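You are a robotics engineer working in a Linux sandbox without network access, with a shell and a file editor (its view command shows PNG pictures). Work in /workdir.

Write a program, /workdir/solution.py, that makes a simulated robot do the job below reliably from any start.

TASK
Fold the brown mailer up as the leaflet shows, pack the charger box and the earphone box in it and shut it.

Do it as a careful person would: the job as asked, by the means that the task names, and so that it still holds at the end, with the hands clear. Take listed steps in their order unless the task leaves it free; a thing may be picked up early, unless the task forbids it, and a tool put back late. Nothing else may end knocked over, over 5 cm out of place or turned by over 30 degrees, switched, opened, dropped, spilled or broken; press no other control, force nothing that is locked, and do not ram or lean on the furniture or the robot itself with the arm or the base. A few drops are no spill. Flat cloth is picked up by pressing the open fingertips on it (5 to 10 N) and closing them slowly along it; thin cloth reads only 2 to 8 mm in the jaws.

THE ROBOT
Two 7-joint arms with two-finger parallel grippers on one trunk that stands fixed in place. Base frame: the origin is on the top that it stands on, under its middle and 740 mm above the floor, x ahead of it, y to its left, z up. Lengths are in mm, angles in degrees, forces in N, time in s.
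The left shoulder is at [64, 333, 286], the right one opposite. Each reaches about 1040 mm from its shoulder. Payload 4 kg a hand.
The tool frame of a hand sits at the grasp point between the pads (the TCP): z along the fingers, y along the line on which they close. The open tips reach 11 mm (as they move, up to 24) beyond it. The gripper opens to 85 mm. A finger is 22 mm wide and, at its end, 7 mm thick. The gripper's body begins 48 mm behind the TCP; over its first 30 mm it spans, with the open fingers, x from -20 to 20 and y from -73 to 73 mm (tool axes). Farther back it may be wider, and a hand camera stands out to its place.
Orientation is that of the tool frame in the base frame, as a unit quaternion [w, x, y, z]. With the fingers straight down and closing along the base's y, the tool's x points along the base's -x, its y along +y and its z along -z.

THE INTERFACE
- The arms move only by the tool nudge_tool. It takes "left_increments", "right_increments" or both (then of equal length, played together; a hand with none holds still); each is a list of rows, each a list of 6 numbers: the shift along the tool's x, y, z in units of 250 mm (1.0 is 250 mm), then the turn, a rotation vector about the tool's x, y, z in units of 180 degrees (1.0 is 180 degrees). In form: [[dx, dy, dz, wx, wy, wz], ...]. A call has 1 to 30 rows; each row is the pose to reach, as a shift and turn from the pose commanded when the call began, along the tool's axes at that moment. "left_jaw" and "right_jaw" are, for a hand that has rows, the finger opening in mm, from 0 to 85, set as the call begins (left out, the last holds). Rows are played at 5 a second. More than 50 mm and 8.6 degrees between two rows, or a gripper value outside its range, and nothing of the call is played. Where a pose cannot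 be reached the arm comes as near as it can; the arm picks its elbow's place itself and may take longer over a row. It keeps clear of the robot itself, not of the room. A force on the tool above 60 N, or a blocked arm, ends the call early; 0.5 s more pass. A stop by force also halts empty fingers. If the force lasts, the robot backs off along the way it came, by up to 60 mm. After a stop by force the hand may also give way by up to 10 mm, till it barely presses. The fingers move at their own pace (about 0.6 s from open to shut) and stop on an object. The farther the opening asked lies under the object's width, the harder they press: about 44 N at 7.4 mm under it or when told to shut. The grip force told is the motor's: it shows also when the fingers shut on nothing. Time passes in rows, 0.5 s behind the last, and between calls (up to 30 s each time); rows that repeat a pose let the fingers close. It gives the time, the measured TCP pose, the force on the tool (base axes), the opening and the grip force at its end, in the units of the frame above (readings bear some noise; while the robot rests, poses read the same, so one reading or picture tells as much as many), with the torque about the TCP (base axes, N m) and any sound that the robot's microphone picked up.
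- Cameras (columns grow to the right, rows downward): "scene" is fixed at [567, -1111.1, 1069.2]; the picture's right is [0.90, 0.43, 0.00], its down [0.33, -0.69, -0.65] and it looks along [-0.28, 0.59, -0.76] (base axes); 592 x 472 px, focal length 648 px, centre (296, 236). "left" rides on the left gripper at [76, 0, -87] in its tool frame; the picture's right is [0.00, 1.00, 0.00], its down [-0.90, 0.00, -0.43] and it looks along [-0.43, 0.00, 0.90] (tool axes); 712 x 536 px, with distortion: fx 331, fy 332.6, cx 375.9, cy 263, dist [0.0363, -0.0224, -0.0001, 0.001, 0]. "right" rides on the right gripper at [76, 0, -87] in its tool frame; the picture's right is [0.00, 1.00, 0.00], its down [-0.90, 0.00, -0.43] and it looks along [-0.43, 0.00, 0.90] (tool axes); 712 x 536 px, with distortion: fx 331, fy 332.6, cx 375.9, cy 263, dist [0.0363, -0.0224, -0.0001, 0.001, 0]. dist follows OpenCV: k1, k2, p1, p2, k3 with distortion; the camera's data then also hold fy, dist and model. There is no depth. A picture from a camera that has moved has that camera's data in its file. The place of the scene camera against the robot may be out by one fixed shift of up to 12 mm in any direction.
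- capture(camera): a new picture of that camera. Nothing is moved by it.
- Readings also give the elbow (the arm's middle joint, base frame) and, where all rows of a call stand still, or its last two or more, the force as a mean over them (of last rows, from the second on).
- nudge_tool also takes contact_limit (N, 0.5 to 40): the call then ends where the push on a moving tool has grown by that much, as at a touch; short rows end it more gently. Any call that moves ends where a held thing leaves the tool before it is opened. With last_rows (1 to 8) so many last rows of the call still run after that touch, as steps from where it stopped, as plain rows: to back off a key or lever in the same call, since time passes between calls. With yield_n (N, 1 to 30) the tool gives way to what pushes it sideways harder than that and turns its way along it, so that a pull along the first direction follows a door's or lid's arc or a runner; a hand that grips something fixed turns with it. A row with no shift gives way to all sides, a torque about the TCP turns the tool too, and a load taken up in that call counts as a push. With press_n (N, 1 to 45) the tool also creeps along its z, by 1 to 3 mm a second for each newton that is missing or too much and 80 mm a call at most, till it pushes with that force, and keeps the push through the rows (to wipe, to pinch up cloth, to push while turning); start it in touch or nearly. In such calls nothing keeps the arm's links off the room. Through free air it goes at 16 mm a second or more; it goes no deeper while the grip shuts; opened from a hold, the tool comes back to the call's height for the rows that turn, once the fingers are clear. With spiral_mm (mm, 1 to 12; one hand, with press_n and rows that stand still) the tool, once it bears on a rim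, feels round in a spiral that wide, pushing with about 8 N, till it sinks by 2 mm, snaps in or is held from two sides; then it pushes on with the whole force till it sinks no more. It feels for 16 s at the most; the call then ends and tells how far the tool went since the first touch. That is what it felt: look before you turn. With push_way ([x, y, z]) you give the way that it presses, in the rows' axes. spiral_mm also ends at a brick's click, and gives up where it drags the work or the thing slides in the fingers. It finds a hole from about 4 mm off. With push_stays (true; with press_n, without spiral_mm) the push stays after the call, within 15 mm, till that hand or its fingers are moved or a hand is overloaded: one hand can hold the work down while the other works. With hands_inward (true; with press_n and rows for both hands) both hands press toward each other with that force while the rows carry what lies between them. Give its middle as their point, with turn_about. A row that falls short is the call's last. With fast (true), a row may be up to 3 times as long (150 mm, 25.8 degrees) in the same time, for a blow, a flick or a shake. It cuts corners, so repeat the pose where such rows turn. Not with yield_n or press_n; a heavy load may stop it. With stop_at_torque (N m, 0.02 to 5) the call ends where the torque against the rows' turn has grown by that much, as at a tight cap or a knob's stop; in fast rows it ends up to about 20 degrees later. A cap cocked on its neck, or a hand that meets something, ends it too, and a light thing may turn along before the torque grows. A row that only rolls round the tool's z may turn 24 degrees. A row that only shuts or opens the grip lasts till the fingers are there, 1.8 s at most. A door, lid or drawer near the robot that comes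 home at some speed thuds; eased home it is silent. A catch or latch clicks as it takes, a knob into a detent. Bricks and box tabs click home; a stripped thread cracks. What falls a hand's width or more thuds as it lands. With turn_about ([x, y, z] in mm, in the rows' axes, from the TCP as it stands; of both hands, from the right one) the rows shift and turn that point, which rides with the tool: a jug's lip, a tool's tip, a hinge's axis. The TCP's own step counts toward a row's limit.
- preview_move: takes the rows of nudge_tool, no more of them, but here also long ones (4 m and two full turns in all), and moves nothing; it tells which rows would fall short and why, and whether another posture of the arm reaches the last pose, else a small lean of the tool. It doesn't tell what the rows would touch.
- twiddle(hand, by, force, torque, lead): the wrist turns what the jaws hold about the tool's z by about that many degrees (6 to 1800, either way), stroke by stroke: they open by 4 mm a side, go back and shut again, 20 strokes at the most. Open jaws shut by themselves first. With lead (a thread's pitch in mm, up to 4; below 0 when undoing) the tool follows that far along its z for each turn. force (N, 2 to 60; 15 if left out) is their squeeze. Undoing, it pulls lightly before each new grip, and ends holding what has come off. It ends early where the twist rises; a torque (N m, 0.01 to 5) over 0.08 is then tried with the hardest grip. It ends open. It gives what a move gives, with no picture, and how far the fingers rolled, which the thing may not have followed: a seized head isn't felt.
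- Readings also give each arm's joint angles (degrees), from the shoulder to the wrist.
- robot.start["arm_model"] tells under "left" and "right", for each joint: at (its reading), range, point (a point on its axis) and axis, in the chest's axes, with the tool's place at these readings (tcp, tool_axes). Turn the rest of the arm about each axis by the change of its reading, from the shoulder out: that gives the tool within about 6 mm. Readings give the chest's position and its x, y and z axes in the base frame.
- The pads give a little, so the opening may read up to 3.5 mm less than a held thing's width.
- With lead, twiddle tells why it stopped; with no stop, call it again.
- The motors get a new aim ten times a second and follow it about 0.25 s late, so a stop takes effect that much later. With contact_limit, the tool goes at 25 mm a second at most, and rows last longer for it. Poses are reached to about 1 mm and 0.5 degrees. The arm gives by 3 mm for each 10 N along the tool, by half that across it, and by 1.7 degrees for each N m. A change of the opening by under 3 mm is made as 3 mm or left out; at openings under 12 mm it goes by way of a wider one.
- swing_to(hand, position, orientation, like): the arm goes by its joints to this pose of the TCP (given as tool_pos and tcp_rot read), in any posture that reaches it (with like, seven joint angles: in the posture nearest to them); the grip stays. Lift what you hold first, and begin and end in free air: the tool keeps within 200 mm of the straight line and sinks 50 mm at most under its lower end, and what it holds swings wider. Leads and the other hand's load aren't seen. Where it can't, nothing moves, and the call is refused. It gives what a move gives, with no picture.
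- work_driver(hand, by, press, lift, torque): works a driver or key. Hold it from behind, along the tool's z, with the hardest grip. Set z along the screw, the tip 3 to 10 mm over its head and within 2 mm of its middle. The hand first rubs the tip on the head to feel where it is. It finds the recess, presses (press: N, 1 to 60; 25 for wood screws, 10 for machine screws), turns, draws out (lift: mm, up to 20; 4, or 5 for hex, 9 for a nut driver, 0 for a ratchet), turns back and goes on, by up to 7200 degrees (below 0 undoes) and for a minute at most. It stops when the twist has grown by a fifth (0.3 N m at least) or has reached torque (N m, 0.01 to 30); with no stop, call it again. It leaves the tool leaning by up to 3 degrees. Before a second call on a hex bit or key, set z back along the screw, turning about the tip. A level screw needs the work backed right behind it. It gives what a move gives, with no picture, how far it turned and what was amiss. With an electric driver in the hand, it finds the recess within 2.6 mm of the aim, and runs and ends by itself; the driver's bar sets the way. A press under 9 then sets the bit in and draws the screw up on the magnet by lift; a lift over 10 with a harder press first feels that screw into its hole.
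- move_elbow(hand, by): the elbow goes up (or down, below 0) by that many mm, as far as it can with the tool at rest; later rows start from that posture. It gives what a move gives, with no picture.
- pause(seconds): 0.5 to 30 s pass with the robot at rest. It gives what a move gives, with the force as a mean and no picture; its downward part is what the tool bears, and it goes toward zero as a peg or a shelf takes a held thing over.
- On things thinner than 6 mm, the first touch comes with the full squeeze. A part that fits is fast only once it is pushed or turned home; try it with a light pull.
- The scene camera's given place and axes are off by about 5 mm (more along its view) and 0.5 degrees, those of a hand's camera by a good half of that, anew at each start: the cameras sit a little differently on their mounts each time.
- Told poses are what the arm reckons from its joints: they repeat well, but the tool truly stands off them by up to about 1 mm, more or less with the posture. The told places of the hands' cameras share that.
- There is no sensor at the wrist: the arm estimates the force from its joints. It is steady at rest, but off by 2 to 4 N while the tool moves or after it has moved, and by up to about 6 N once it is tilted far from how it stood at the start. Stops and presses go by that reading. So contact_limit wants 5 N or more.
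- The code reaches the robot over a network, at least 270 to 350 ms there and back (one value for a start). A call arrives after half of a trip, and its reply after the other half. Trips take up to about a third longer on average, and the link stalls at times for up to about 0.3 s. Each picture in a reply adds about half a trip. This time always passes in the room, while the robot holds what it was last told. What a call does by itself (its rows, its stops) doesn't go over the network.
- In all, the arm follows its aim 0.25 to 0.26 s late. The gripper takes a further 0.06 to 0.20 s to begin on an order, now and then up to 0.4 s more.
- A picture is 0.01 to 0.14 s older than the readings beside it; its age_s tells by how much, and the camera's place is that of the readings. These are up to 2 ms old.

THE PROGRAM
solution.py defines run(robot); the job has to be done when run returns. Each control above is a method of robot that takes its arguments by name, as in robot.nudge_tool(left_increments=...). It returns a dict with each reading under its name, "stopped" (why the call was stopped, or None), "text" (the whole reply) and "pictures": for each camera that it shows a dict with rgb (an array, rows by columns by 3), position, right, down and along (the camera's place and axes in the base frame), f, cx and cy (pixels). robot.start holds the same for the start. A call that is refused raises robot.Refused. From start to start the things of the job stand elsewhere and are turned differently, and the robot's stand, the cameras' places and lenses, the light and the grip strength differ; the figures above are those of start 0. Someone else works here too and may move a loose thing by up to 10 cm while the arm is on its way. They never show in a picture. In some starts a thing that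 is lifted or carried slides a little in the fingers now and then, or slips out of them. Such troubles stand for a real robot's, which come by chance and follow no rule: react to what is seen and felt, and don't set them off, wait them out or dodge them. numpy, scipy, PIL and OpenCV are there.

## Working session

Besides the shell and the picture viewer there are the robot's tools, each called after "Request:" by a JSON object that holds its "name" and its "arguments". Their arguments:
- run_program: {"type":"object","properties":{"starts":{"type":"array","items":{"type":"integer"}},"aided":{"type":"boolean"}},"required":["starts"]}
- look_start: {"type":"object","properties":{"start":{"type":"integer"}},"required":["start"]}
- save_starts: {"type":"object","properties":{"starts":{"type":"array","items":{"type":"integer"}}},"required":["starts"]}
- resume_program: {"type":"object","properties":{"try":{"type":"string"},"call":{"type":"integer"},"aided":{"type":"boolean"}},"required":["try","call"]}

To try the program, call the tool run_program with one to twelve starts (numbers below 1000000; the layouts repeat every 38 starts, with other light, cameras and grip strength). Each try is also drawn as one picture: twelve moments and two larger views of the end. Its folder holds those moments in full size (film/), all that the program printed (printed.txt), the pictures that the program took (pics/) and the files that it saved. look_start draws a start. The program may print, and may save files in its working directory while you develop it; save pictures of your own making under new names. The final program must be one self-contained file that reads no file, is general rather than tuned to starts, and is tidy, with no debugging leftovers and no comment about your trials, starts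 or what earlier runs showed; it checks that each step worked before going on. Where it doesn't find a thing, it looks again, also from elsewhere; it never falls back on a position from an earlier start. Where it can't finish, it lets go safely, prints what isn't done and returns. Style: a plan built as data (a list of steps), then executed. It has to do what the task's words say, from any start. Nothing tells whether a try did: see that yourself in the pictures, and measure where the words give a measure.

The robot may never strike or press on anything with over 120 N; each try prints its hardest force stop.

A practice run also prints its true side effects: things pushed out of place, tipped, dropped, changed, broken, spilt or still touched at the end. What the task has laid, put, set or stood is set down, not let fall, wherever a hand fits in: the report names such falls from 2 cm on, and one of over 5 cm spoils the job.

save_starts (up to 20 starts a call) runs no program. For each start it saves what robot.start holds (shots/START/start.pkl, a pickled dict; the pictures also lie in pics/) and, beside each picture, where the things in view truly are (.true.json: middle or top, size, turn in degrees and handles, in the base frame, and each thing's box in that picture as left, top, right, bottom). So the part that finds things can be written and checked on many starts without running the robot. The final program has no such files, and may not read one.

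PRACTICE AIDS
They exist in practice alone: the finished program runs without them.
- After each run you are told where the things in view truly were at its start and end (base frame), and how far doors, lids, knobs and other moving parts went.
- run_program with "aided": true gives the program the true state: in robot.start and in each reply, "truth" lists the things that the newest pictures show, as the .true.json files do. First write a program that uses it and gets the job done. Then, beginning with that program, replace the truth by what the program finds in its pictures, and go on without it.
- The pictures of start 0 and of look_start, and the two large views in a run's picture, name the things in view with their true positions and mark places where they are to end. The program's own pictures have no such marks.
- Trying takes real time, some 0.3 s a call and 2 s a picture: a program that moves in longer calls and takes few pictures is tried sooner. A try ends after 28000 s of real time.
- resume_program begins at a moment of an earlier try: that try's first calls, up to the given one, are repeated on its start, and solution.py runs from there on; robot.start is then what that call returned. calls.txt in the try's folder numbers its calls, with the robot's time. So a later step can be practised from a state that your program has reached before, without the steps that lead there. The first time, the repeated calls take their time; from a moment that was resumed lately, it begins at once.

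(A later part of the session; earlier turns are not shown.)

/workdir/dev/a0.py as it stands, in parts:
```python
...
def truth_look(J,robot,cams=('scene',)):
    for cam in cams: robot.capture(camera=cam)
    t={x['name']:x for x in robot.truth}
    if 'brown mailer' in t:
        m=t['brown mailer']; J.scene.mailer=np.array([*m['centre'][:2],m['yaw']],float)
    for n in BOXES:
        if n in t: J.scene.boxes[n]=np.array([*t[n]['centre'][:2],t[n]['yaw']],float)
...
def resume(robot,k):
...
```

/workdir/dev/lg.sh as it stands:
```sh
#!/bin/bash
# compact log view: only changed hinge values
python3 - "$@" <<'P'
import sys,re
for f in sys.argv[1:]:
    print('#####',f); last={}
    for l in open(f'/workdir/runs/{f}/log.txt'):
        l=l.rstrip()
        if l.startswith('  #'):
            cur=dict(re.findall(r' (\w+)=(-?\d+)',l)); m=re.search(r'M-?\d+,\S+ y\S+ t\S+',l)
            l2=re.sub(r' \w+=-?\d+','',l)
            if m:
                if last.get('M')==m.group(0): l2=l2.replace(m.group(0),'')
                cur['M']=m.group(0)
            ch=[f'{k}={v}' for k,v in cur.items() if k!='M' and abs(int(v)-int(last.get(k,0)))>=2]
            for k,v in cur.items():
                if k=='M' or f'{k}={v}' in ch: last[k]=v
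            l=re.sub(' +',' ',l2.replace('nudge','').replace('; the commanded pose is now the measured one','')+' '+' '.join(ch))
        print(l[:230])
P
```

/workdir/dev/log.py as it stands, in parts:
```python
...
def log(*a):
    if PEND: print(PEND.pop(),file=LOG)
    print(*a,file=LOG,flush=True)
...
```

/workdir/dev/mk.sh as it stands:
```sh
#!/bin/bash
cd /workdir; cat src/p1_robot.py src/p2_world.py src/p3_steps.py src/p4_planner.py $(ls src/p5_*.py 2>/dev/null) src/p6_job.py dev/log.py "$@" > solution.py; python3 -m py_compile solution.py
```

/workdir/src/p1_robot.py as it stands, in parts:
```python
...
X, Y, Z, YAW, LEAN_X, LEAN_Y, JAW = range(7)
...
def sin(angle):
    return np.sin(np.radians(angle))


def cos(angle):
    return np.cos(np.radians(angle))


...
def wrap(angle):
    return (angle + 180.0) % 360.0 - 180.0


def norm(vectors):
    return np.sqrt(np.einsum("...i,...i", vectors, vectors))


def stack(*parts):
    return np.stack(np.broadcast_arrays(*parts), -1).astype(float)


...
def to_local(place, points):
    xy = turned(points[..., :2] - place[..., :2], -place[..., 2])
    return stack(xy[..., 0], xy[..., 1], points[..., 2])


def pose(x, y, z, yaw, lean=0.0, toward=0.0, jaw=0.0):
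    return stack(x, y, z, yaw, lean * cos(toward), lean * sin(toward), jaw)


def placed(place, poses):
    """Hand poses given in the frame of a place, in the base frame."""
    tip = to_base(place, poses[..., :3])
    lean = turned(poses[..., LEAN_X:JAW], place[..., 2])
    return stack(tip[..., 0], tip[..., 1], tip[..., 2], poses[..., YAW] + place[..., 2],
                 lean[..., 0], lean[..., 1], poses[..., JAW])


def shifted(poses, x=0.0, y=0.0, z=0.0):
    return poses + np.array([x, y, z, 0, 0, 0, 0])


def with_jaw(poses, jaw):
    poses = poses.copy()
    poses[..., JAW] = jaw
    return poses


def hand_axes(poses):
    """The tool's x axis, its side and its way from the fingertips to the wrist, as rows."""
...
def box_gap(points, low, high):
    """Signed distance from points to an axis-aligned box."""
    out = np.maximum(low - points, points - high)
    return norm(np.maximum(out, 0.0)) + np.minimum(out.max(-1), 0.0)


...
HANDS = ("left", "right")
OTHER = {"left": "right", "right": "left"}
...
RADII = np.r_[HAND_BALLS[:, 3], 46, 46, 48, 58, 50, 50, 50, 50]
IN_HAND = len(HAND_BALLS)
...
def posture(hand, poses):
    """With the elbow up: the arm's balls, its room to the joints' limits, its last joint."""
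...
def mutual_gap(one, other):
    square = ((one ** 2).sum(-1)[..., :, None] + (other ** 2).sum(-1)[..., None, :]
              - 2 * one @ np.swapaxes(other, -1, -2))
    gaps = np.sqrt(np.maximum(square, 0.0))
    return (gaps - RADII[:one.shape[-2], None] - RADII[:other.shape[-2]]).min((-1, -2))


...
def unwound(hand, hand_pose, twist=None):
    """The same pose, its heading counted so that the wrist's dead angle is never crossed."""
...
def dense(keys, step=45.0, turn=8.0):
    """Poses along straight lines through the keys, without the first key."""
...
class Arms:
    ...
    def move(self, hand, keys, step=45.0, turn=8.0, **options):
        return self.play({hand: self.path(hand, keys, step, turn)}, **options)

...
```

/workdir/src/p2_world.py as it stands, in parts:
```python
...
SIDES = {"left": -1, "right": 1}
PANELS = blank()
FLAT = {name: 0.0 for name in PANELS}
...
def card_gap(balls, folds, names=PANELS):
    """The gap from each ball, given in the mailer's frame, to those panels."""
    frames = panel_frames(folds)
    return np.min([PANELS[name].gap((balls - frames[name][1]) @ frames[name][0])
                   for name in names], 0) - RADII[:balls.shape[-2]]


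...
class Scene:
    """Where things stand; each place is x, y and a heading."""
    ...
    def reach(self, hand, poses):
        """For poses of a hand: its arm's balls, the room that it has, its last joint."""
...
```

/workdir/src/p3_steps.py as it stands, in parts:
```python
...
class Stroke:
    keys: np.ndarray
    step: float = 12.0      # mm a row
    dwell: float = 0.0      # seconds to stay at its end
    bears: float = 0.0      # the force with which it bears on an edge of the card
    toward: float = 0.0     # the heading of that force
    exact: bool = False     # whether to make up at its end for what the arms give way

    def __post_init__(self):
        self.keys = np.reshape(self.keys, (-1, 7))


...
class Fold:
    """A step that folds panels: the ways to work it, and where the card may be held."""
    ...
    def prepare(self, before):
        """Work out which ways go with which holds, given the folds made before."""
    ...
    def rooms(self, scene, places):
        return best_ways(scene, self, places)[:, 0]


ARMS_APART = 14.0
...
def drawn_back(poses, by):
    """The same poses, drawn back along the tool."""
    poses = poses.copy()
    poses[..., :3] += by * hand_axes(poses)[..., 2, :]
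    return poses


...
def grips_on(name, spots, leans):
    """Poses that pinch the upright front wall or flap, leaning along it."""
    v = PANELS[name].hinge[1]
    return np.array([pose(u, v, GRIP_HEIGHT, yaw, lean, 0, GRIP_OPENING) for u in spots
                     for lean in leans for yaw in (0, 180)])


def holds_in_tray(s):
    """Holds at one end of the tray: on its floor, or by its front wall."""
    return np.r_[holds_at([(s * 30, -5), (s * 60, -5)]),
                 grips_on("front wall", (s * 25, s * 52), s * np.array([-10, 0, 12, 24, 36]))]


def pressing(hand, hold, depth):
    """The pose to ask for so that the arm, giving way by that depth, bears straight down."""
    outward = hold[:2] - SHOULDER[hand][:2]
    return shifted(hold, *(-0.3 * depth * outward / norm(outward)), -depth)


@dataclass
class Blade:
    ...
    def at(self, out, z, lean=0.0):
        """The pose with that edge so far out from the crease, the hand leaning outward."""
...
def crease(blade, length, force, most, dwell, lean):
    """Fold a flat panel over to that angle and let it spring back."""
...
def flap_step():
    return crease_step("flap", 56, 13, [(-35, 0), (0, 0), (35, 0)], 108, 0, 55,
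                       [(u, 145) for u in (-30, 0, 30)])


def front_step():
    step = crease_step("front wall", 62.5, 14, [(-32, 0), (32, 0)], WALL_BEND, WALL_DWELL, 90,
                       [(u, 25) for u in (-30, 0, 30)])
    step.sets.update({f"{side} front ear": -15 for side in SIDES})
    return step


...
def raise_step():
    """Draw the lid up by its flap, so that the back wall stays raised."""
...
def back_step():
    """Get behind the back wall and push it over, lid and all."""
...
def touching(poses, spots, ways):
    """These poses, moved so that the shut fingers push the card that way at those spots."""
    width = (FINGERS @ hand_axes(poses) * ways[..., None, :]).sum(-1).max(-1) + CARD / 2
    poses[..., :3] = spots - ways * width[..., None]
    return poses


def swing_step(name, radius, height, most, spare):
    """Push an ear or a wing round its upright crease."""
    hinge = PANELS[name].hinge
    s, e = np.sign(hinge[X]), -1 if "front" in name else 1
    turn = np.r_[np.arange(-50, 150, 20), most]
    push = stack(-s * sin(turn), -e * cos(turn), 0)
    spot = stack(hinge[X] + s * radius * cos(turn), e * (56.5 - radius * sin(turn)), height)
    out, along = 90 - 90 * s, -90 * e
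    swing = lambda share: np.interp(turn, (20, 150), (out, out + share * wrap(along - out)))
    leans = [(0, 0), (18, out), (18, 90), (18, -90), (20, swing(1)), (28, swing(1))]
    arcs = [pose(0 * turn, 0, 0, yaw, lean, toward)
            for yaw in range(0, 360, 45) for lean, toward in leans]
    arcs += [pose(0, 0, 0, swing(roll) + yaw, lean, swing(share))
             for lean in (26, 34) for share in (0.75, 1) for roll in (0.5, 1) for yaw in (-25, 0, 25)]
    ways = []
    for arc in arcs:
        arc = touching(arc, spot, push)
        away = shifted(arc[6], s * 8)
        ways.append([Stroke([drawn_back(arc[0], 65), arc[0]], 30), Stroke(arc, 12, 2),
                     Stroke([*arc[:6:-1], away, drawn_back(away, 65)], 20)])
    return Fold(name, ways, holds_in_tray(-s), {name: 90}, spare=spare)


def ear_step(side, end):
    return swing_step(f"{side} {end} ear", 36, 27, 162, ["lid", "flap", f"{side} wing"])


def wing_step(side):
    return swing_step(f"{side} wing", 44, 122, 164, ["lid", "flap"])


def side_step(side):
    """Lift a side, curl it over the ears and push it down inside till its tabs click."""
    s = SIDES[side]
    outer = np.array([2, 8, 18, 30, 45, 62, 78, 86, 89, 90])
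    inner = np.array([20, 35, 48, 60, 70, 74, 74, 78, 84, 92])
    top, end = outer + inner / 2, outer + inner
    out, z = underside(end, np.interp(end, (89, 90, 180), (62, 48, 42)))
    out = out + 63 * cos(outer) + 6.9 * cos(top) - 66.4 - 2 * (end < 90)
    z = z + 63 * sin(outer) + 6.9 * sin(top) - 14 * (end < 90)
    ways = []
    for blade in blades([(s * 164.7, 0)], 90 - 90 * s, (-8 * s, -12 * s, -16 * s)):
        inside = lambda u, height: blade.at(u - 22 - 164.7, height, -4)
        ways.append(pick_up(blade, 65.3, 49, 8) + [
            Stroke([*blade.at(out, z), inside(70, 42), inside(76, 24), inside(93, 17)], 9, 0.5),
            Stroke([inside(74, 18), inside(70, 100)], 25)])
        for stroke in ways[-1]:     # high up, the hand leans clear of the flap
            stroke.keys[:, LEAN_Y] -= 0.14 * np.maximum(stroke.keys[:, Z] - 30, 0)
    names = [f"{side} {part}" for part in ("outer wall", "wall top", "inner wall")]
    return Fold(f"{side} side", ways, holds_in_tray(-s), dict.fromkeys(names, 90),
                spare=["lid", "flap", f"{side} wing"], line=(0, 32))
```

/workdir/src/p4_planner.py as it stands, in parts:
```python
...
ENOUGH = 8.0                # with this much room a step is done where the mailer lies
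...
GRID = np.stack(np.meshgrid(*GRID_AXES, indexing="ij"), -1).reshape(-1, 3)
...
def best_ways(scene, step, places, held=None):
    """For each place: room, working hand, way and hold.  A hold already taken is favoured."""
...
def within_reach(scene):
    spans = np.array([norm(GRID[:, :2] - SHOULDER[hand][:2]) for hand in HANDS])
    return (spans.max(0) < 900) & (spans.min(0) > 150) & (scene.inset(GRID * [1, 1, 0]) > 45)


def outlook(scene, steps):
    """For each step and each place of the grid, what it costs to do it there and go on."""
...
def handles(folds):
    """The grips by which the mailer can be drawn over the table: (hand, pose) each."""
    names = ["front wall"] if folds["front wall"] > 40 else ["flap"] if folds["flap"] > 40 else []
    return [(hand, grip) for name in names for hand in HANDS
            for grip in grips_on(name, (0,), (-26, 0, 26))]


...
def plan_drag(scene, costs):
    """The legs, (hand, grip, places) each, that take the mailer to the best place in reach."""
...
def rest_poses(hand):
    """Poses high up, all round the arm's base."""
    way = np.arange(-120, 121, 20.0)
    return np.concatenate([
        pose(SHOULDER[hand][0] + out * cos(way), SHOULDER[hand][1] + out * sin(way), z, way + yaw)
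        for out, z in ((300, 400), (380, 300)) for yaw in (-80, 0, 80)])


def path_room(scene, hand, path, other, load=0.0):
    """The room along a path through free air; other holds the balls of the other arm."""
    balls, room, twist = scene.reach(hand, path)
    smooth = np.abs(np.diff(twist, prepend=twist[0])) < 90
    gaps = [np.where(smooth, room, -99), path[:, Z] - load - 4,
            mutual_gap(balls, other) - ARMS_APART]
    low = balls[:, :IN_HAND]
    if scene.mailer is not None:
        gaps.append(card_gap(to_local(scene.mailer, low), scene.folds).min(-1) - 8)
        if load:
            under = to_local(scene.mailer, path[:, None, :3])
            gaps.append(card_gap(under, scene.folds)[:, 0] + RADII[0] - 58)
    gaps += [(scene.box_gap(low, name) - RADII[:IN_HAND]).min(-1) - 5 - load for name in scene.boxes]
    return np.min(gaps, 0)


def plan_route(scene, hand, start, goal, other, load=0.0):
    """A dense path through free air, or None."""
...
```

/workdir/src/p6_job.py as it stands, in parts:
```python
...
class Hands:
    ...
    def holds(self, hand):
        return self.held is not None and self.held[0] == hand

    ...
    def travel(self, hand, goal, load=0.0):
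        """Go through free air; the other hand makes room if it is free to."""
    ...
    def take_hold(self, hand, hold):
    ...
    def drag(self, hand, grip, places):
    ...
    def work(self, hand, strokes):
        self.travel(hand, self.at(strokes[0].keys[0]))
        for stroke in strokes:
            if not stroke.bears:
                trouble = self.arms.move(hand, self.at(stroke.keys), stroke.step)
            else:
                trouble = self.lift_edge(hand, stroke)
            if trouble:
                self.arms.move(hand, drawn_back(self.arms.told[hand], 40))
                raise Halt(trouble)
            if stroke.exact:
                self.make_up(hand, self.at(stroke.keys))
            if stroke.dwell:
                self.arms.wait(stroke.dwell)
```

```bash
cd /workdir; dev/lg.sh 028_start6 | sed -n '/== left back ear/,/== right side/p' | cut -c1-150; dev/lg.sh 028_start24 | sed -n '/== right front ear/,$p' | cut -c1-150
```

```text
== left back ear
 room 39.4 left hold [ 60.   -5.    1.2 270.   -0.  -16.   44. ] way [-96.1 102.6  27.  155.  -34.    0.    0. ]
 work
 #111 295s L20 g0.0 l[0 0 0] r[-5 -5 33] M272,-47,2 y-169 t0 
 #112 297s L4 g0.0 l[0 2 1] r[-5 -5 33] 
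 #113 302s L21 g0.0 l[1 2 0] r[-5 -5 33] B=79 F=81 Lbe=151 Lfe=142
 #114 305s pause l[1 3 1] r[-5 -4 33] 
 #115 308s L13 g0.0 l[-2 2 -3] r[-5 -4 33] B=77 F=71 Lbe=86 Lfe=90
== right front ear
 room 25.2 left hold [-52.  -56.5  26.  180.  -12.   -0.   34. ] way [104.1 -95.8  27.    0.    0.    0.    0. ]
 #118 310s R5 g43.6 l[-2 2 -3] r[0 0 0] stopped in row 3 (right hand): the held thing left the tool 
 #119 312s R6 g43.6 l[-2 2 -3] r[0 0 0] 
 #120 315s L10 g0.0 l[1 1 0] r[0 0 0] lag[ 0.2 1.4 -1.4] 
 #121 319s R12 g34.3 l[1 1 0] r[0 -1 0] 
 #122 321s R5 g34.3 l[1 1 0] r[0 -1 0] M269,-54,2 y-172 t0 Rfe=-9
 #123 323s R1 g2.9 l[1 1 0] r[-2 -1 4] M271,-46,2 y-169 t0 F=90
 work
 #126 329s L18 g0.0 l[0 1 -1] r[-2 -1 2] 
 #127 330s L1 g0.0 l[0 2 0] r[-2 -1 3] lag[ 0.6 -2.8 0.5] 
 #128 331s L4 g0.0 l[0 2 0] r[-2 -1 2] 
 #129 336s L20 g0.0 l[-1 0 -1] r[0 0 2] Rfe=158
 #130 339s pause l[0 0 0] r[-1 0 2] 
 #131 342s L11 g0.0 l[0 1 0] r[-2 -1 3] Rfe=90
== right back ear
 drag right [  0.  -56.5  26.  180.  -26.   -0.   34. ] [ 280.  320. -270.]
 #134 345s R1 g34.1 l[0 1 0] r[-1 -1 0] F=87
 #135 347s R6 g34.1 l[0 1 0] r[0 0 0] 
 #136 348s R2 g34.1 l[0 1 0] r[0 -1 -1] 
 #137 350s R5 g34.1 l[0 1 0] r[0 0 0] 
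 #138 352s R1 g2.9 l[0 1 0] r[0 0 0] M271,-47,2 y-169 t0 F=89
 #139 356s L16 g0.0 l[0 0 0] r[0 0 0] M272,-46,2 y-169 t0 lag[-0.4 -1.2 0.8] 
 #140 360s R19 g2.9 l[0 0 0] r[0 -1 -1] M280,319,2 y90 t0 B=75
 #141 362s R1 g34.1 l[0 0 0] r[0 -1 -1] M279,319,2 y90 t0 F=87
 #142 364s R6 g34.1 l[0 0 0] r[1 -1 -1] 
 room 28.1 left hold [-52.  -56.5  26.  180.  -12.   -0.   34. ] way [ 96.1 102.6  27.   25.   34.    0.    0. ]
 #144 366s R2 g34.1 l[0 0 0] r[0 -1 0] 
 #145 368s move_ l[0 0 0] r[0 -1 -1] right hand out of reach, approached as far as the arm can: row 1 
 #146 369s R5 g34.1 l[0 0 0] r[0 -1 1] 
 #147 371s R1 g2.9 l[0 0 0] r[0 -1 1] F=89
 work
 #150 376s L18 g0.0 l[0 1 0] r[0 -1 1] 
 #151 379s L11 g0.0 l[0 1 -1] r[0 -1 1] M278,319,2 y90 t0 
 #152 382s move_ l[0 1 -2] r[0 -1 0] left hand out of reach, approached as far as the arm can: row 1 
 #153 383s L4 g0.0 l[-6 11 22] r[1 -3 0] M280,317,2 y90 t0 lag[ 0.3 -4.1 -7.2] 
 #154 388s L21 g0.0 l[0 1 -1] r[0 -1 0] M278,319,2 y90 t0 B=81 Rbe=152
 #155 391s pause l[0 1 -1] r[0 -1 0] B=78
 #156 394s L13 g0.0 l[0 1 -2] r[0 -1 0] M279,319,2 y90 t0 Rbe=85 Rfe=71
== right side
== right front ear
 room 32.1 left hold [-52.  -56.5  26.  180.  -12.   -0.   34. ] way [103.9 -96.   27.  270.    0.    0.    0. ]
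 #117 301s L6 g44.5 l[-1 0 -1] r[1 -1 -2] stopped in row 4 (left hand): the held thing left the tool 
 #118 303s L5 g44.5 l[-1 0 -1] r[1 -1 -2] 
 #119 306s L9 g44.5 l[0 0 1] r[1 -1 -2] 
 #120 307s R4 g33.9 l[0 0 1] r[0 0 -2] 
 #121 309s R5 g33.9 l[0 0 1] r[0 -1 -1] 
 #122 311s R1 g2.8 l[0 0 1] r[0 -1 -1] M341,-352,2 y125 t0 F=90
 work
 #125 314s L8 g0.0 l[0 0 -1] r[0 0 -1] M341,-351,2 y125 t0 lag[ 0.6 -1.4 2.3] 
 #126 316s L4 g0.0 l[0 0 0] r[0 -1 -1] M341,-352,2 y125 t0 
 #127 320s L20 g0.0 l[-2 -2 0] r[1 0 -1] M342,-351,2 y125 t0 Rfe=157
 #128 323s pause l[-2 -2 0] r[1 0 -1] 
 #129 326s L11 g0.0 l[-2 0 -2] r[0 0 -1] Rfe=88
== right back ear
 drag right [  0.  -56.5  26.    0.   26.    0.   34. ] [ 440. -280.  -45.]
 #132 329s R1 g33.9 l[-2 0 -2] r[0 0 -1] F=88
 #133 331s R6 g33.9 l[-2 0 -2] r[0 0 -3] 
 #134 336s L18 g0.0 l[0 -2 -1] r[0 0 -3] 
 #135 338s L7 g0.0 l[0 -1 -1] r[0 0 -3] lag[ 0.8 -1.3 1.8] 
 #136 343s R18 g33.9 l[0 -1 -1] r[-1 -1 0] 
 #137 346s R7 g33.9 l[0 -1 -1] r[-1 -3 0] 
 #138 347s move_ l[0 -1 -1] r[-2 -3 0] right hand out of reach, approached as far as the arm can: row 1 
 #139 349s R5 g33.9 l[0 -2 -1] r[-2 -1 0] 
 #140 350s R1 g2.8 l[0 -1 -2] r[-2 -2 0] B=73
 #141 356s R26 g2.8 l[0 -1 -1] r[-1 -2 -1] M374,-346,2 y-20 t0 F=90
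 #142 358s R5 g2.8 l[0 -1 -1] r[1 -1 0] M441,-279,2 y-45 t0 
 #143 360s R1 g33.9 l[0 -1 -1] r[1 -1 -1] F=88
 #144 362s R6 g33.9 l[0 -1 -1] r[0 1 -3] 
 room 27.8 right hold [-52.  -56.5  26.    0.  -24.   -0.   34. ] way [ 96.1 102.6  27.   25.   34.    0.    0. ]
 #146 364s R6 g33.9 l[0 -1 -1] r[0 -1 -2] 
 #147 368s L15 g33.9 l[0 -1 0] r[0 -1 -2] 
 #148 370s L5 g33.9 l[0 -1 0] r[0 -1 -2] 
 #149 372s L1 g2.8 l[0 -2 1] r[0 -1 -2] M441,-278,2 y-45 t0 
 work
HALT there is no clear way for the right hand
```

```bash
cd /workdir
grep -E '^  #1(4[0-9]|3[4-9]) ' runs/028_start24/log.txt | cut -c1-100; tail -12 runs/028_start24/calls.txt | cut -c1-400; python3 - <<'E'
import json
for f in ('176_scene','177_left'):
    print({k:v for k,v in json.load(open(f'/workdir/runs/028_start24/pics/{f}.json')).items() if k in('position','along','right')})
E
```

```text
  #134 336s nudge L18 g0.0 l[0 -2 -1] r[0 0 -3] M342,-351,2 y125 t0 B=72 F=88 Lbe=86 Lfe=33 Lid=-1 L
  #135 338s nudge L7 g0.0 l[0 -1 -1] r[0 0 -3] M342,-351,2 y125 t0 B=72 F=88 Lbe=86 Lfe=33 Lid=-1 Lw
  #136 343s nudge R18 g33.9 l[0 -1 -1] r[-1 -1 0] M342,-351,2 y125 t0 B=72 F=88 Lbe=86 Lfe=33 Lid=-1
  #137 346s nudge R7 g33.9 l[0 -1 -1] r[-1 -3 0] M342,-351,2 y125 t0 B=72 F=88 Lbe=86 Lfe=33 Lid=-1 
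  #138 347s move_  l[0 -1 -1] r[-2 -3 0] M342,-351,2 y125 t0 B=72 F=88 Lbe=86 Lfe=33 Lid=-1 Lw=32 Rb
  #139 349s nudge R5 g33.9 l[0 -2 -1] r[-2 -1 0] M342,-351,2 y125 t0 B=72 F=88 Lbe=86 Lfe=33 Lid=-1 
  #140 350s nudge R1 g2.8 l[0 -1 -2] r[-2 -2 0] M342,-351,2 y125 t0 B=73 F=89 Lbe=86 Lfe=33 Lid=-1 L
  #141 356s nudge R26 g2.8 l[0 -1 -1] r[-1 -2 -1] M374,-346,2 y-20 t0 B=73 F=90 Lbe=86 Lfe=33 Lid=-1
  #142 358s nudge R5 g2.8 l[0 -1 -1] r[1 -1 0] M441,-279,2 y-45 t0 B=73 F=90 Lbe=86 Lfe=33 Lid=-1 Lw
  #143 360s nudge R1 g33.9 l[0 -1 -1] r[1 -1 -1] M441,-279,2 y-45 t0 B=73 F=88 Lbe=86 Lfe=33 Lid=-1 
  #144 362s nudge R6 g33.9 l[0 -1 -1] r[0 1 -3] M441,-279,2 y-45 t0 B=73 F=88 Lbe=86 Lfe=33 Lid=-1 L
  #146 364s nudge R6 g33.9 l[0 -1 -1] r[0 -1 -2] M441,-279,2 y-45 t0 B=73 F=88 Lfe=33 Lid=-1 Lw=32 R
  #147 368s nudge L15 g33.9 l[0 -1 0] r[0 -1 -2] M441,-279,2 y-45 t0 B=73 F=88 Lbe=86 Lfe=33 Lid=-1 
  #148 370s nudge L5 g33.9 l[0 -1 0] r[0 -1 -2] M441,-279,2 y-45 t0 B=73 F=88 Lbe=86 Lfe=33 Lid=-1 L
  #149 372s nudge L1 g2.8 l[0 -2 1] r[0 -1 -2] M441,-278,2 y-45 t0 B=73 F=89 Lbe=86 Lfe=33 Lid=-1 Lw
140 350.4 s nudge_tool
141 356.5 s nudge_tool
142 358.3 s nudge_tool
143 359.7 s nudge_tool
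144 361.7 s nudge_tool
145 362.1 s capture
146 364.3 s nudge_tool
147 368.3 s nudge_tool
148 370.1 s nudge_tool
149 371.6 s nudge_tool
150 371.9 s capture
151 372.4 s capture
{'position': [-296.7, -137.3, 863.4], 'right': [-0.2259, -0.9741, 0.0], 'along': [0.6241, -0.1447, -0.7678]}
{'position': [382.3, -298.6, 158.3], 'right': [-0.7059, -0.7083, -0.0062], 'along': [-0.0174, 0.0259, -0.9996]}
```

View /workdir/runs/028_start24/film.png

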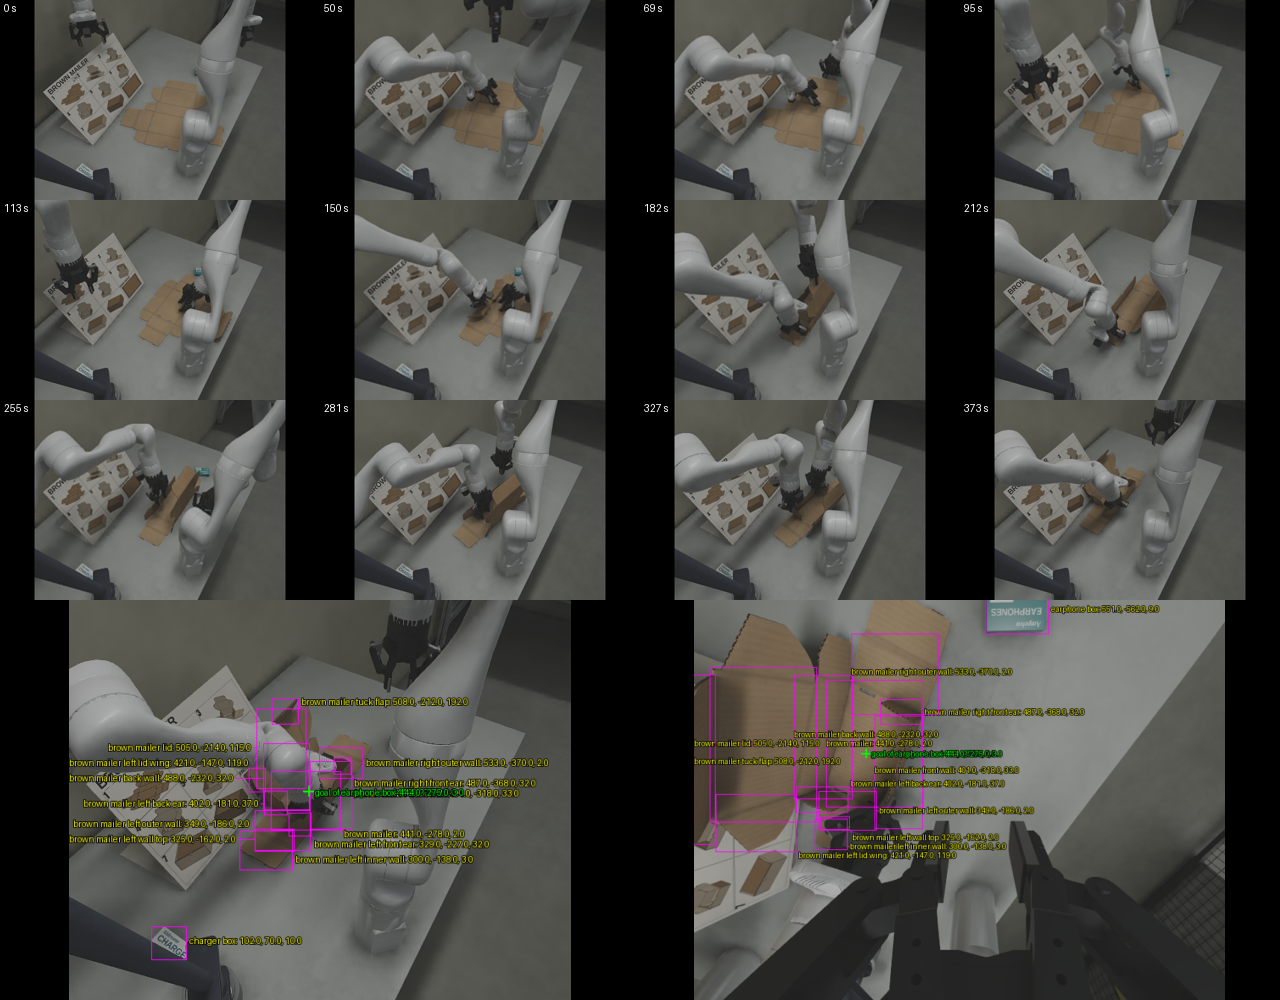

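```bash
cd /workdir; cat > /tmp/t6.py <<'E'
exec(open('/workdir/dev/fake.py').read())
sc=Scene(); sc.table=np.array((363,-259,-45.)); sc.leaflet=np.array((455,-26,-42.)); sc.mailer=np.array([441,-278,-45.])
sc.boxes={'earphone box':np.array([551,-562,72.])}
sc.folds={**FLAT,'front wall':90,'back wall':90,'flap':45,'left front ear':90,'left back ear':90,'right front ear':90,'right back ear':-15}
st=ear_step('right','back'); st.prepare(sc.folds)
b=best_ways(sc,st,sc.mailer[None])[0]; print(b)
way=st.ways[int(b[2])]; hold=st.holds[int(b[3])]; print(hold,way[0].keys)
goal=placed(sc.mailer,way[0].keys[0]); other=posture('left',placed(sc.mailer,hold))[0]
print(goal, unwound('right',goal), posture('right',goal)[1:], path_room(sc,'right',goal[None],other))
for r in rest_poses('right')[::3]:
    r=unwound('right',r)
    if path_room(sc,'right',r[None],other)[0]>5:
        t=time.time(); p=plan_route(sc,'right',r,goal,other); print(r, None if p is None else len(p), '%.1f'%(time.time()-t))
E
python3 /tmp/t6.py
```

```text
[27.7  1.   1.  11. ]
[-52.  -56.5  26.    0.  -24.   -0.   34. ] [[132.5 102.6  80.9  25.   34.    0.    0. ]
 [ 96.1 102.6  27.   25.   34.    0.    0. ]]
[ 607.2 -299.1   80.9  -20.    24.   -24.     0. ] [ 607.2 -299.1   80.9  -20.    24.   -24.     0. ] (np.float64(26.7032686627945), np.float64(10.327187399416426)) [12.8]
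[ -90.  -589.8  400.  -200.     0.     0.     0. ] None 1.2
[ 210.  -589.8  400.  -140.     0.     0.     0. ] None 1.0
[ 360. -330.  400.  -80.    0.    0.    0.] None 0.9
[ 112.1 -625.4  400.   -80.     0.     0.     0. ] None 1.0
[ 341.9 -432.6  400.   -20.     0.     0.     0. ] None 0.9
[   7.9 -625.4  400.   -20.     0.     0.     0. ] None 1.0
[ 289.8 -522.8  400.    40.     0.     0.     0. ] None 0.9
[ 341.9 -227.4  400.   100.     0.     0.     0. ] None 0.9
[-130.  -659.1  300.  -200.     0.     0.     0. ] None 1.1
[ 250.  -659.1  300.  -140.     0.     0.     0. ] None 1.0
[ 440. -330.  300.  -80.    0.    0.    0.] None 0.8
[ 126.  -704.2  300.   -80.     0.     0.     0. ] None 1.0
[ 417.1 -460.   300.   -20.     0.     0.     0. ] None 0.8
[  -6.  -704.2  300.   -20.     0.     0.     0. ] None 1.0
[ 351.1 -574.3  300.    40.     0.     0.     0. ] None 0.9
[ 417.1 -200.   300.   100.     0.     0.     0. ] None 0.9
```

```bash
cd /workdir; python3 - <<'E'
import re
p=open('src/p3_steps.py').read()
p=p.replace('''    exact: bool = False     # whether to make up at its end for what the arms give way
''','''    exact: bool = False     # whether to make up at its end for what the arms give way
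    tilt: float = 0.0       # by how much the holding hand raises the mailer's right end
''')
a=p.index('def holds_in_tray'); b=p.index('def pressing')
p=p[:a]+'''def holds_in_tray(s):
    """Pinches on the front wall, toward one end of the tray."""
    return grips_on("front wall", (0, s * 25, s * 52), s * np.array([-24, -12, 0, 12, 24, 36]))


def tilted(hold, angle):
    """A pinch on the front wall, moved so that it tips the mailer up on one end."""
    rise = (hold[X] + 120 * np.sign(angle)) * sin(angle)
    return shifted(hold, x=-hold[Z] * sin(angle), z=rise) - angle * np.eye(7)[LEAN_X]


'''+p[b:]
a=p.index('def side_step')
p=p[:a]+'''def straighten_step(side):
    """Push a wing from behind, so that the back wall stands upright again."""
    s, ways = SIDES[side], []
    leans = [(0, 0), (14, 90), (16, 90 - 90 * s), (28, 90 - 90 * s), (24, 90 - 45 * s)]
    for yaw, (lean, toward) in itertools.product(range(0, 360, 45), leans):
        start, end = touching(pose([0, 0], 0, 0, yaw, lean, toward),
                              stack(s * 118, np.array([122, 33]), 128), stack([0, 0], -1, 0))
        ways.append([Stroke([drawn_back(start, 50), start], 30), Stroke(end, 15, 1),
                     Stroke([shifted(end, y=40), drawn_back(shifted(end, y=40), 55)], 20)])
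    return Fold(f"back wall from the {side}", ways, holds_in_tray(-s), {"back wall": 88},
                spare=["lid", "flap"])


def side_step(side):
    """Get under a side, roll it over the ears and squeeze it till its tabs click home."""
    s, ways = SIDES[side], []
    for (yaw, forward), lean in itertools.product(((-90, 10), (-90, 18), (90, 26)), (18, 26)):
        def finger(path, jaw, leans=lean):
            """Poses that take the tip of the inner finger through these points (u, z)."""
            u, z = np.array(path, float).reshape(-1, 2).T
            keys = stack(s * u, 0, z, yaw, s * np.asarray(leans), -forward, jaw)
            keys[:, :3] += jaw / 2 * s * np.sign(-yaw) * hand_axes(keys)[:, 1]
            return keys
        rising = finger([(210, 33), (180, 68), (166, 78)], 0)
        ways.append([
            Stroke(finger([(275, 70), (262, 7)], 0), 25),
            Stroke(finger([(229, 7), (227, 18)], 0), 10, tilt=6.5 * s),
            Stroke(rising),
            Stroke(with_jaw(rising[-1], 44)),
            Stroke(np.r_[finger([(111, 86), (83, 84), (61, 73)], 44),
                         finger([(59, 50), (58, 24), (62, 11), (72, 10)], 44,
                                [lean / 2, 0, 0, 0])], 9),
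            Stroke(finger([(95, 10)], 0, 0), dwell=1),
            Stroke(finger([(77, 10)], 36, 0)),
            Stroke(drawn_back(finger([(77, 10)], 36, 0), 90), 20)])
    names = [f"{side} {part}" for part in ("outer wall", "wall top", "inner wall")]
    return Fold(f"{side} side", ways, holds_in_tray(-s), dict.fromkeys(names, 90),
                spare=["lid", "flap", f"{side} wing"])
'''
open('src/p3_steps.py','w').write(p)

p=open('src/p4_planner.py').read()
p=p.replace("grips_on(name, (0,), (-26, 0, 26))","grips_on(name, (0,), (-24, 0, 24))")
a=p.index('def path_room')
p=p[:a]+'''def air_room(scene, hand, poses, other, load=0.0):
    """The room at poses in free air, and the last joint; other holds the other arm's balls."""
    balls, room, twist = scene.reach(hand, poses)
    gaps = [room, poses[:, Z] - load - 4, mutual_gap(balls, other) - ARMS_APART]
    low = balls[:, :IN_HAND]
    if scene.mailer is not None:
        gaps.append(card_gap(to_local(scene.mailer, low), scene.folds).min(-1) - 8)
        if load:
            under = to_local(scene.mailer, poses[:, None, :3])
            gaps.append(card_gap(under, scene.folds)[:, 0] + RADII[0] - 58)
    gaps += [(scene.box_gap(low, name) - RADII[:IN_HAND]).min(-1) - 5 - load for name in scene.boxes]
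    return np.min(gaps, 0), twist


POSE_SCALE = np.array([1, 1, 1, 1.5, 4, 4, 0])


def plan_route(scene, hand, start, goal, other, load=0.0):
    """A dense path through free air, or None.  It is sought among poses strewn about."""
    ends = with_jaw(np.array([start, unwound(hand, goal)]), max(start[JAW], goal[JAW]))
    end_rooms = air_room(scene, hand, ends, other, load)[0]
    chance = np.random.default_rng(0)

    def spare(poses, margin):
        room, twist = air_room(scene, hand, poses, other, load)
        near = norm((poses[:, None] - ends) * POSE_SCALE) * margin / 200 + end_rooms - 3
        return room - np.minimum(near.min(-1), margin), twist

    def passes(a, b, margin):
        room, twist = spare(np.r_[[a], dense([a, b], 18, 8)], margin)
        return room.min() >= 0 and np.abs(np.diff(twist)).max() < 90

    def search(margin, count):
        share = np.clip(chance.uniform(-0.6, 1.6, (count, 1)), 0, 1)
        scatter = chance.choice([0.25, 0.5, 1, 2], (count, 1)) * [70, 70, 70, 35, 12, 12, 0]
        nodes = ends[0] + share * (ends[1] - ends[0]) + scatter * (
            chance.normal(size=(count, 7)) + np.eye(7)[Z])
        nodes = nodes[(spare(nodes, margin)[0] > 2) & (norm(nodes[:, LEAN_X:JAW]) < 45)]
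        nodes = np.r_[ends, nodes]
        costs = norm((nodes[:, None] - nodes) * POSE_SCALE) ** 1.6
        tried = {}
        for _ in range(150):
            previous = dijkstra(costs, indices=1, return_predecessors=True)[1]
            chain = [0]
            while previous[chain[-1]] >= 0:
                chain.append(previous[chain[-1]])
            if chain[-1] != 1:
                return None
            for edge in zip(chain, chain[1:]):
                if edge not in tried:
                    tried[edge] = passes(*nodes[list(edge)], margin)
                    costs[edge[::-1]] *= tried[edge]
            if all(tried[edge] for edge in zip(chain, chain[1:])):
                return nodes[chain]

    for margin, count in ((30, 250), (14, 500), (4, 1200)):
        keys = ends if passes(*ends, margin) else search(margin, count)
        if keys is not None:
            kept = [0]
            while kept[-1] < len(keys) - 1:
                kept.append(next(k for k in range(len(keys) - 1, 0, -1) if k == kept[-1] + 1
                                 or passes(keys[kept[-1]], keys[k], margin)))
            return with_jaw(dense(keys[kept]), goal[JAW])
    return None
'''
open('src/p4_planner.py','w').write(p)

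p=open('src/p6_job.py').read()
p=p.replace('''        self.travel(hand, self.at(strokes[0].keys[0]))
        for stroke in strokes:
''','''        self.travel(hand, self.at(strokes[0].keys[0]))
        tilt = 0.0
        for stroke in strokes:
            if stroke.tilt != tilt:
                tilt, (holder, hold) = stroke.tilt, self.held
                self.arms.move(holder, self.at(with_jaw(tilted(hold, tilt), 0)), 4, 2)
''')
open('src/p6_job.py','w').write(p)
E
sed -i 's/path_room(sc,.right.,goal\[None\],other)/air_room(sc,"right",goal[None],other)/; s/path_room(sc,.right.,r\[None\],other)\[0\]/air_room(sc,"right",r[None],other)[0][0]/' /tmp/t6.py; python3 /tmp/t6.py
cat > dev/a1.py <<'E'
def plan(sc,sides=('right','left')):
    f,fr=flap_step(),front_step()
    for s in(f,fr): s.prepare(FLAT)
    r=[s.rooms(sc,sc.mailer[None])[0] for s in(f,fr)]
    first=[front_step(),flap_step()] if r[1]>r[0] else [flap_step(),front_step()]
    steps=first+[raise_step(),back_step()]
    for k,s in enumerate(sides):
        steps+=[ear_step(s,'back')]+[straighten_step(s)]*(k==0)+[ear_step(s,'front'),side_step(s)]
    steps+=[wing_step(s) for s in SIDES]
    f=FLAT
    for s in steps: s.prepare(f); f=s.after
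    return steps
def do(robot,J,sc,steps,first=False):
    costs=outlook(sc,steps)
    for s in steps:
      try:
        log('==',s.name); sc.folds=s.before
        b=best_ways(sc,s,sc.mailer[None],J.held)[0]
        if b[0]<ENOUGH and not (first and s is steps[0]):
            for leg in plan_drag(sc,costs[s.name]):
                log(' drag',leg[0],leg[1],leg[2][-1]); J.drag(*leg)
            truth_look(J,robot)
            b=best_ways(sc,s,sc.mailer[None],J.held)[0]
        hand=HANDS[int(b[1])]; way=s.ways[int(b[2])]; hold=s.holds[int(b[3])]
        log(' room %.1f'%b[0],hand,'hold',hold,'way',way[1].keys[0])
        J.take_hold(OTHER[hand],hold); truth_look(J,robot,('scene',OTHER[hand])); log(' work')
        J.work(hand,way); sc.folds=s.after; truth_look(J,robot,('scene',hand))
      except Halt as e:
        log('HALT',e); print('HALT',s.name,e); break
E
cat > /tmp/t7.py <<'E'
exec(open('/workdir/dev/fake.py').read())
exec(open('/workdir/dev/a1.py').read())
W={6:((10,100,90.),(-250,150,90.),(224,64,57.)),24:((363,-259,-45.),(455,-26,-42.),(256,-310,-117.))}
for k in W:
    sc=Scene(); sc.table,sc.leaflet,sc.mailer=map(np.array,W[k])
    t=time.time(); steps=plan(sc); print('prep',time.time()-t)
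    rows=np.flatnonzero(within_reach(sc)); R={}
    for s in steps[4:]:
        t=time.time(); r=R[s.name]=s.rooms(sc,GRID[rows]); print(s.name,len(s.ways),len(s.holds),'fit %.0f'%s.fits.max(),[(r>x).sum() for x in(0,8,20)],len(rows),'%.1f'%(time.time()-t))
    n=list(R)
    for grp in(n[:4],n[4:7],n[7:]):
        r=np.min([R[x] for x in grp],0); print(grp,[(r>x).sum() for x in(0,8,20)],GRID[rows][np.argsort(-r)[:3]],np.sort(r)[-3:])
E
python3 /tmp/t7.py
```

```text
[27.7  1.   1.  14. ]
[-52.  -56.5  26.    0.  -24.   -0.   34. ] [[132.5 102.6  80.9  25.   34.    0.    0. ]
 [ 96.1 102.6  27.   25.   34.    0.    0. ]]
[ 607.2 -299.1   80.9  -20.    24.   -24.     0. ] [ 607.2 -299.1   80.9  -20.    24.   -24.     0. ] (np.float64(26.7032686627945), np.float64(10.327187399416426)) (array([12.8]), array([10.3]))
[ -90.  -589.8  400.  -200.     0.     0.     0. ] 29 0.4
[ 210.  -589.8  400.  -140.     0.     0.     0. ] 23 0.4
[ 360. -330.  400.  -80.    0.    0.    0.] 13 0.0
[ 112.1 -625.4  400.   -80.     0.     0.     0. ] 23 0.4
[ 341.9 -432.6  400.   -20.     0.     0.     0. ] 13 0.0
[   7.9 -625.4  400.   -20.     0.     0.     0. ] 25 0.4
[ 289.8 -522.8  400.    40.     0.     0.     0. ] 14 0.6
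[ 341.9 -227.4  400.   100.     0.     0.     0. ] 18 0.0
[-130.  -659.1  300.  -200.     0.     0.     0. ] 30 0.5
[ 250.  -659.1  300.  -140.     0.     0.     0. ] 19 0.4
[ 440. -330.  300.  -80.    0.    0.    0.] 14 0.1
[ 126.  -704.2  300.   -80.     0.     0.     0. ] 19 0.3
[ 417.1 -460.   300.   -20.     0.     0.     0. ] 11 0.1
[  -6.  -704.2  300.   -20.     0.     0.     0. ] 26 0.4
[ 351.1 -574.3  300.    40.     0.     0.     0. ] 19 0.3
[ 417.1 -200.   300.   100.     0.     0.     0. ] 19 0.1
prep 5.287277460098267
right back ear 4 17 fit 22 [np.int64(354), np.int64(258), np.int64(180)] 3504 1.5
back wall from the right 34 35 fit 134 [np.int64(1481), np.int64(1259), np.int64(1064)] 3504 10.6
right front ear 19 19 fit 64 [np.int64(1214), np.int64(996), np.int64(742)] 3504 5.8
right side 6 14 fit 59 [np.int64(554), np.int64(393), np.int64(220)] 3504 2.0Traceback (most recent call last):
  File "/tmp/t7.py", line 9, in <module>
    t=time.time(); r=R[s.name]=s.rooms(sc,GRID[rows]); print(s.name,len(s.ways),len(s.holds),'fit %.0f'%s.fits.max(),[(r>x).sum() for x in(0,8,20)],len(rows),'%.1f'%(time.time()-t))
                               ~~~~~~~^^^^^^^^^^^^^^^
  File "<string>", line 61, in rooms
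  File "<string>", line 72, in best_ways
  File "<string>", line 15, in in_chunks
  File "<string>", line 47, in best
    return umr_maximum(a, axis, None, out, keepdims, initial, where)
ValueError: zero-size array to reduction operation maximum which has no identity
```

```bash
cd /workdir; python3 - <<'E'
p=open('src/p3_steps.py').read()
a=p.index('def swing_step'); b=p.index('def ear_step')
p=p[:a]+'''def swing_step(name, radius, height, most, spare):
    """Push an ear or a wing round its upright crease."""
    hinge = PANELS[name].hinge
    s, e = np.sign(hinge[X]), -1 if "front" in name else 1
    turn = np.r_[0, 0, np.arange(30, 150, 20), most]
    radius = np.interp(turn, (0, 70), (radius + 5, radius))
    push = stack(-s * sin(turn), -e * cos(turn), 0)
    spot = stack(hinge[X] + s * radius * cos(turn), e * (56.5 - radius * sin(turn)), height)
    spot[0] -= 34 * push[0]
    out, along = 90 - 90 * s, -90 * e
    swing = lambda share: np.interp(turn, (20, 150), (out, out + share * wrap(along - out)))
    leans = [(0, 0), (18, out), (18, 90), (18, -90), (20, swing(1)), (28, swing(1))]
    arcs = [pose(0 * turn, 0, 0, yaw, lean, toward)
            for yaw in range(0, 360, 45) for lean, toward in leans]
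    arcs += [pose(0, 0, 0, swing(roll) + yaw, np.interp(turn, (30, 110), leans), swing(share))
             for leans in ((28, 24), (35, 26), (42, 30)) for share in (0.75, 1)
             for roll in (0.5, 1) for yaw in (-25, 0, 25)]
    ways = []
    for arc in arcs:
        arc = touching(arc, spot, push)
        away = shifted(arc[4], s * 8)
        ways.append([Stroke([drawn_back(arc[0], 65), arc[0]], 30), Stroke(arc, 12, 2),
                     Stroke([*arc[:4:-1], away, drawn_back(away, 65)], 20)])
    return Fold(name, ways, holds_in_tray(-s), {name: 90}, spare=spare)


'''+p[b:]
p=p.replace('''holds_in_tray(-s), {"back wall": 88},''','''holds_in_tray(-s), {},''')
open('src/p3_steps.py','w').write(p)
E
python3 /tmp/t7.py | sed 's/np.int64//g'
```

```text
prep 4.719125270843506
right back ear 30 17 fit 64 [(443), (338), (229)] 3504 6.8
back wall from the right 34 35 fit 134 [(1481), (1260), (1064)] 3504 10.1
right front ear 17 19 fit 64 [(1035), (793), (597)] 3504 5.2
right side 6 14 fit 59 [(605), (469), (288)] 3504 1.9
left back ear 30 16 fit 59 [(442), (339), (223)] 3504 7.4
left front ear 16 18 fit 63 [(1089), (816), (593)] 3504 5.5
left side 6 13 fit 44 [(613), (465), (291)] 3504 2.0
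left wing 19 14 fit 57 [(679), (494), (322)] 3504 5.5
right wing 16 4 fit 24 [(546), (369), (180)] 3504 4.8
['right back ear', 'back wall from the right', 'right front ear', 'right side'] [(361), (271), (167)] [[280. 240.  30.]
 [280. 240.  15.]
 [280. 280.  30.]] [30.6 30.6 30.6]
['left back ear', 'left front ear', 'left side'] [(390), (294), (174)] [[ 280. -240.  150.]
 [ 280. -240.  165.]
 [ 280. -280.  150.]] [30.6 30.6 30.6]
['left wing', 'right wing'] [(252), (157), (49)] [[ 240.  360.  105.]
 [ 280. -120.  -30.]
 [ 240.  320.   90.]] [24.7 24.8 25.1]
prep 5.0053911209106445
right back ear 30 17 fit 64 [(159), (129), (86)] 5352 3.6
back wall from the right 34 35 fit 134 [(667), (551), (393)] 5352 5.0
right front ear 17 19 fit 64 [(519), (447), (347)] 5352 2.9
right side 6 14 fit 59 [(239), (202), (113)] 5352 1.1
left back ear 30 16 fit 59 [(402), (361), (264)] 5352 4.6
left front ear 16 18 fit 63 [(672), (563), (419)] 5352 3.3
left side 6 13 fit 44 [(450), (387), (289)] 5352 1.3
left wing 19 14 fit 57 [(547), (461), (350)] 5352 4.6
right wing 16 4 fit 24 [(310), (230), (100)] 5352 4.0
['right back ear', 'back wall from the right', 'right front ear', 'right side'] [(114), (92), (50)] [[ 360. -280.  -45.]
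 [ 400. -280.  -45.]
 [ 360. -440.  -90.]] [29.1 29.3 29.6]
['left back ear', 'left front ear', 'left side'] [(320), (281), (207)] [[ 280. -280.  150.]
 [ 240. -280.  150.]
 [ 280. -360.   75.]] [30.3 30.6 30.6]
['left wing', 'right wing'] [(176), (133), (51)] [[ 360. -320.   90.]
 [ 320. -320.   90.]
 [ 400. -400. -105.]] [24.5 24.5 24.6]
```

```bash
cd /workdir; cat > dev/a2.py <<'E'
def run(robot):
    k=6 if robot.start['truth'] and any(x['name']=='brown mailer' and x['centre'][1]>-200 for x in robot.start['truth']) else 24
    robot,J,sc,a=resume(robot,k)
    sc.boxes={}
    m=sc.mailer; sc.mailer=np.array([224,64,57.] if k==6 else [256,-310,-117.]); steps=plan(sc); sc.mailer=m
    do(robot,J,sc,steps[4:11])
E
dev/mk.sh dev/a0.py dev/a1.py dev/a2.py; sed -n 87,92p runs/028_start6/calls.txt
```

```text
87 232.8 s nudge_tool
88 245.6 s pause
89 249.2 s nudge_tool
90 249.7 s capture
91 250.2 s capture
92 251.9 s nudge_tool
```

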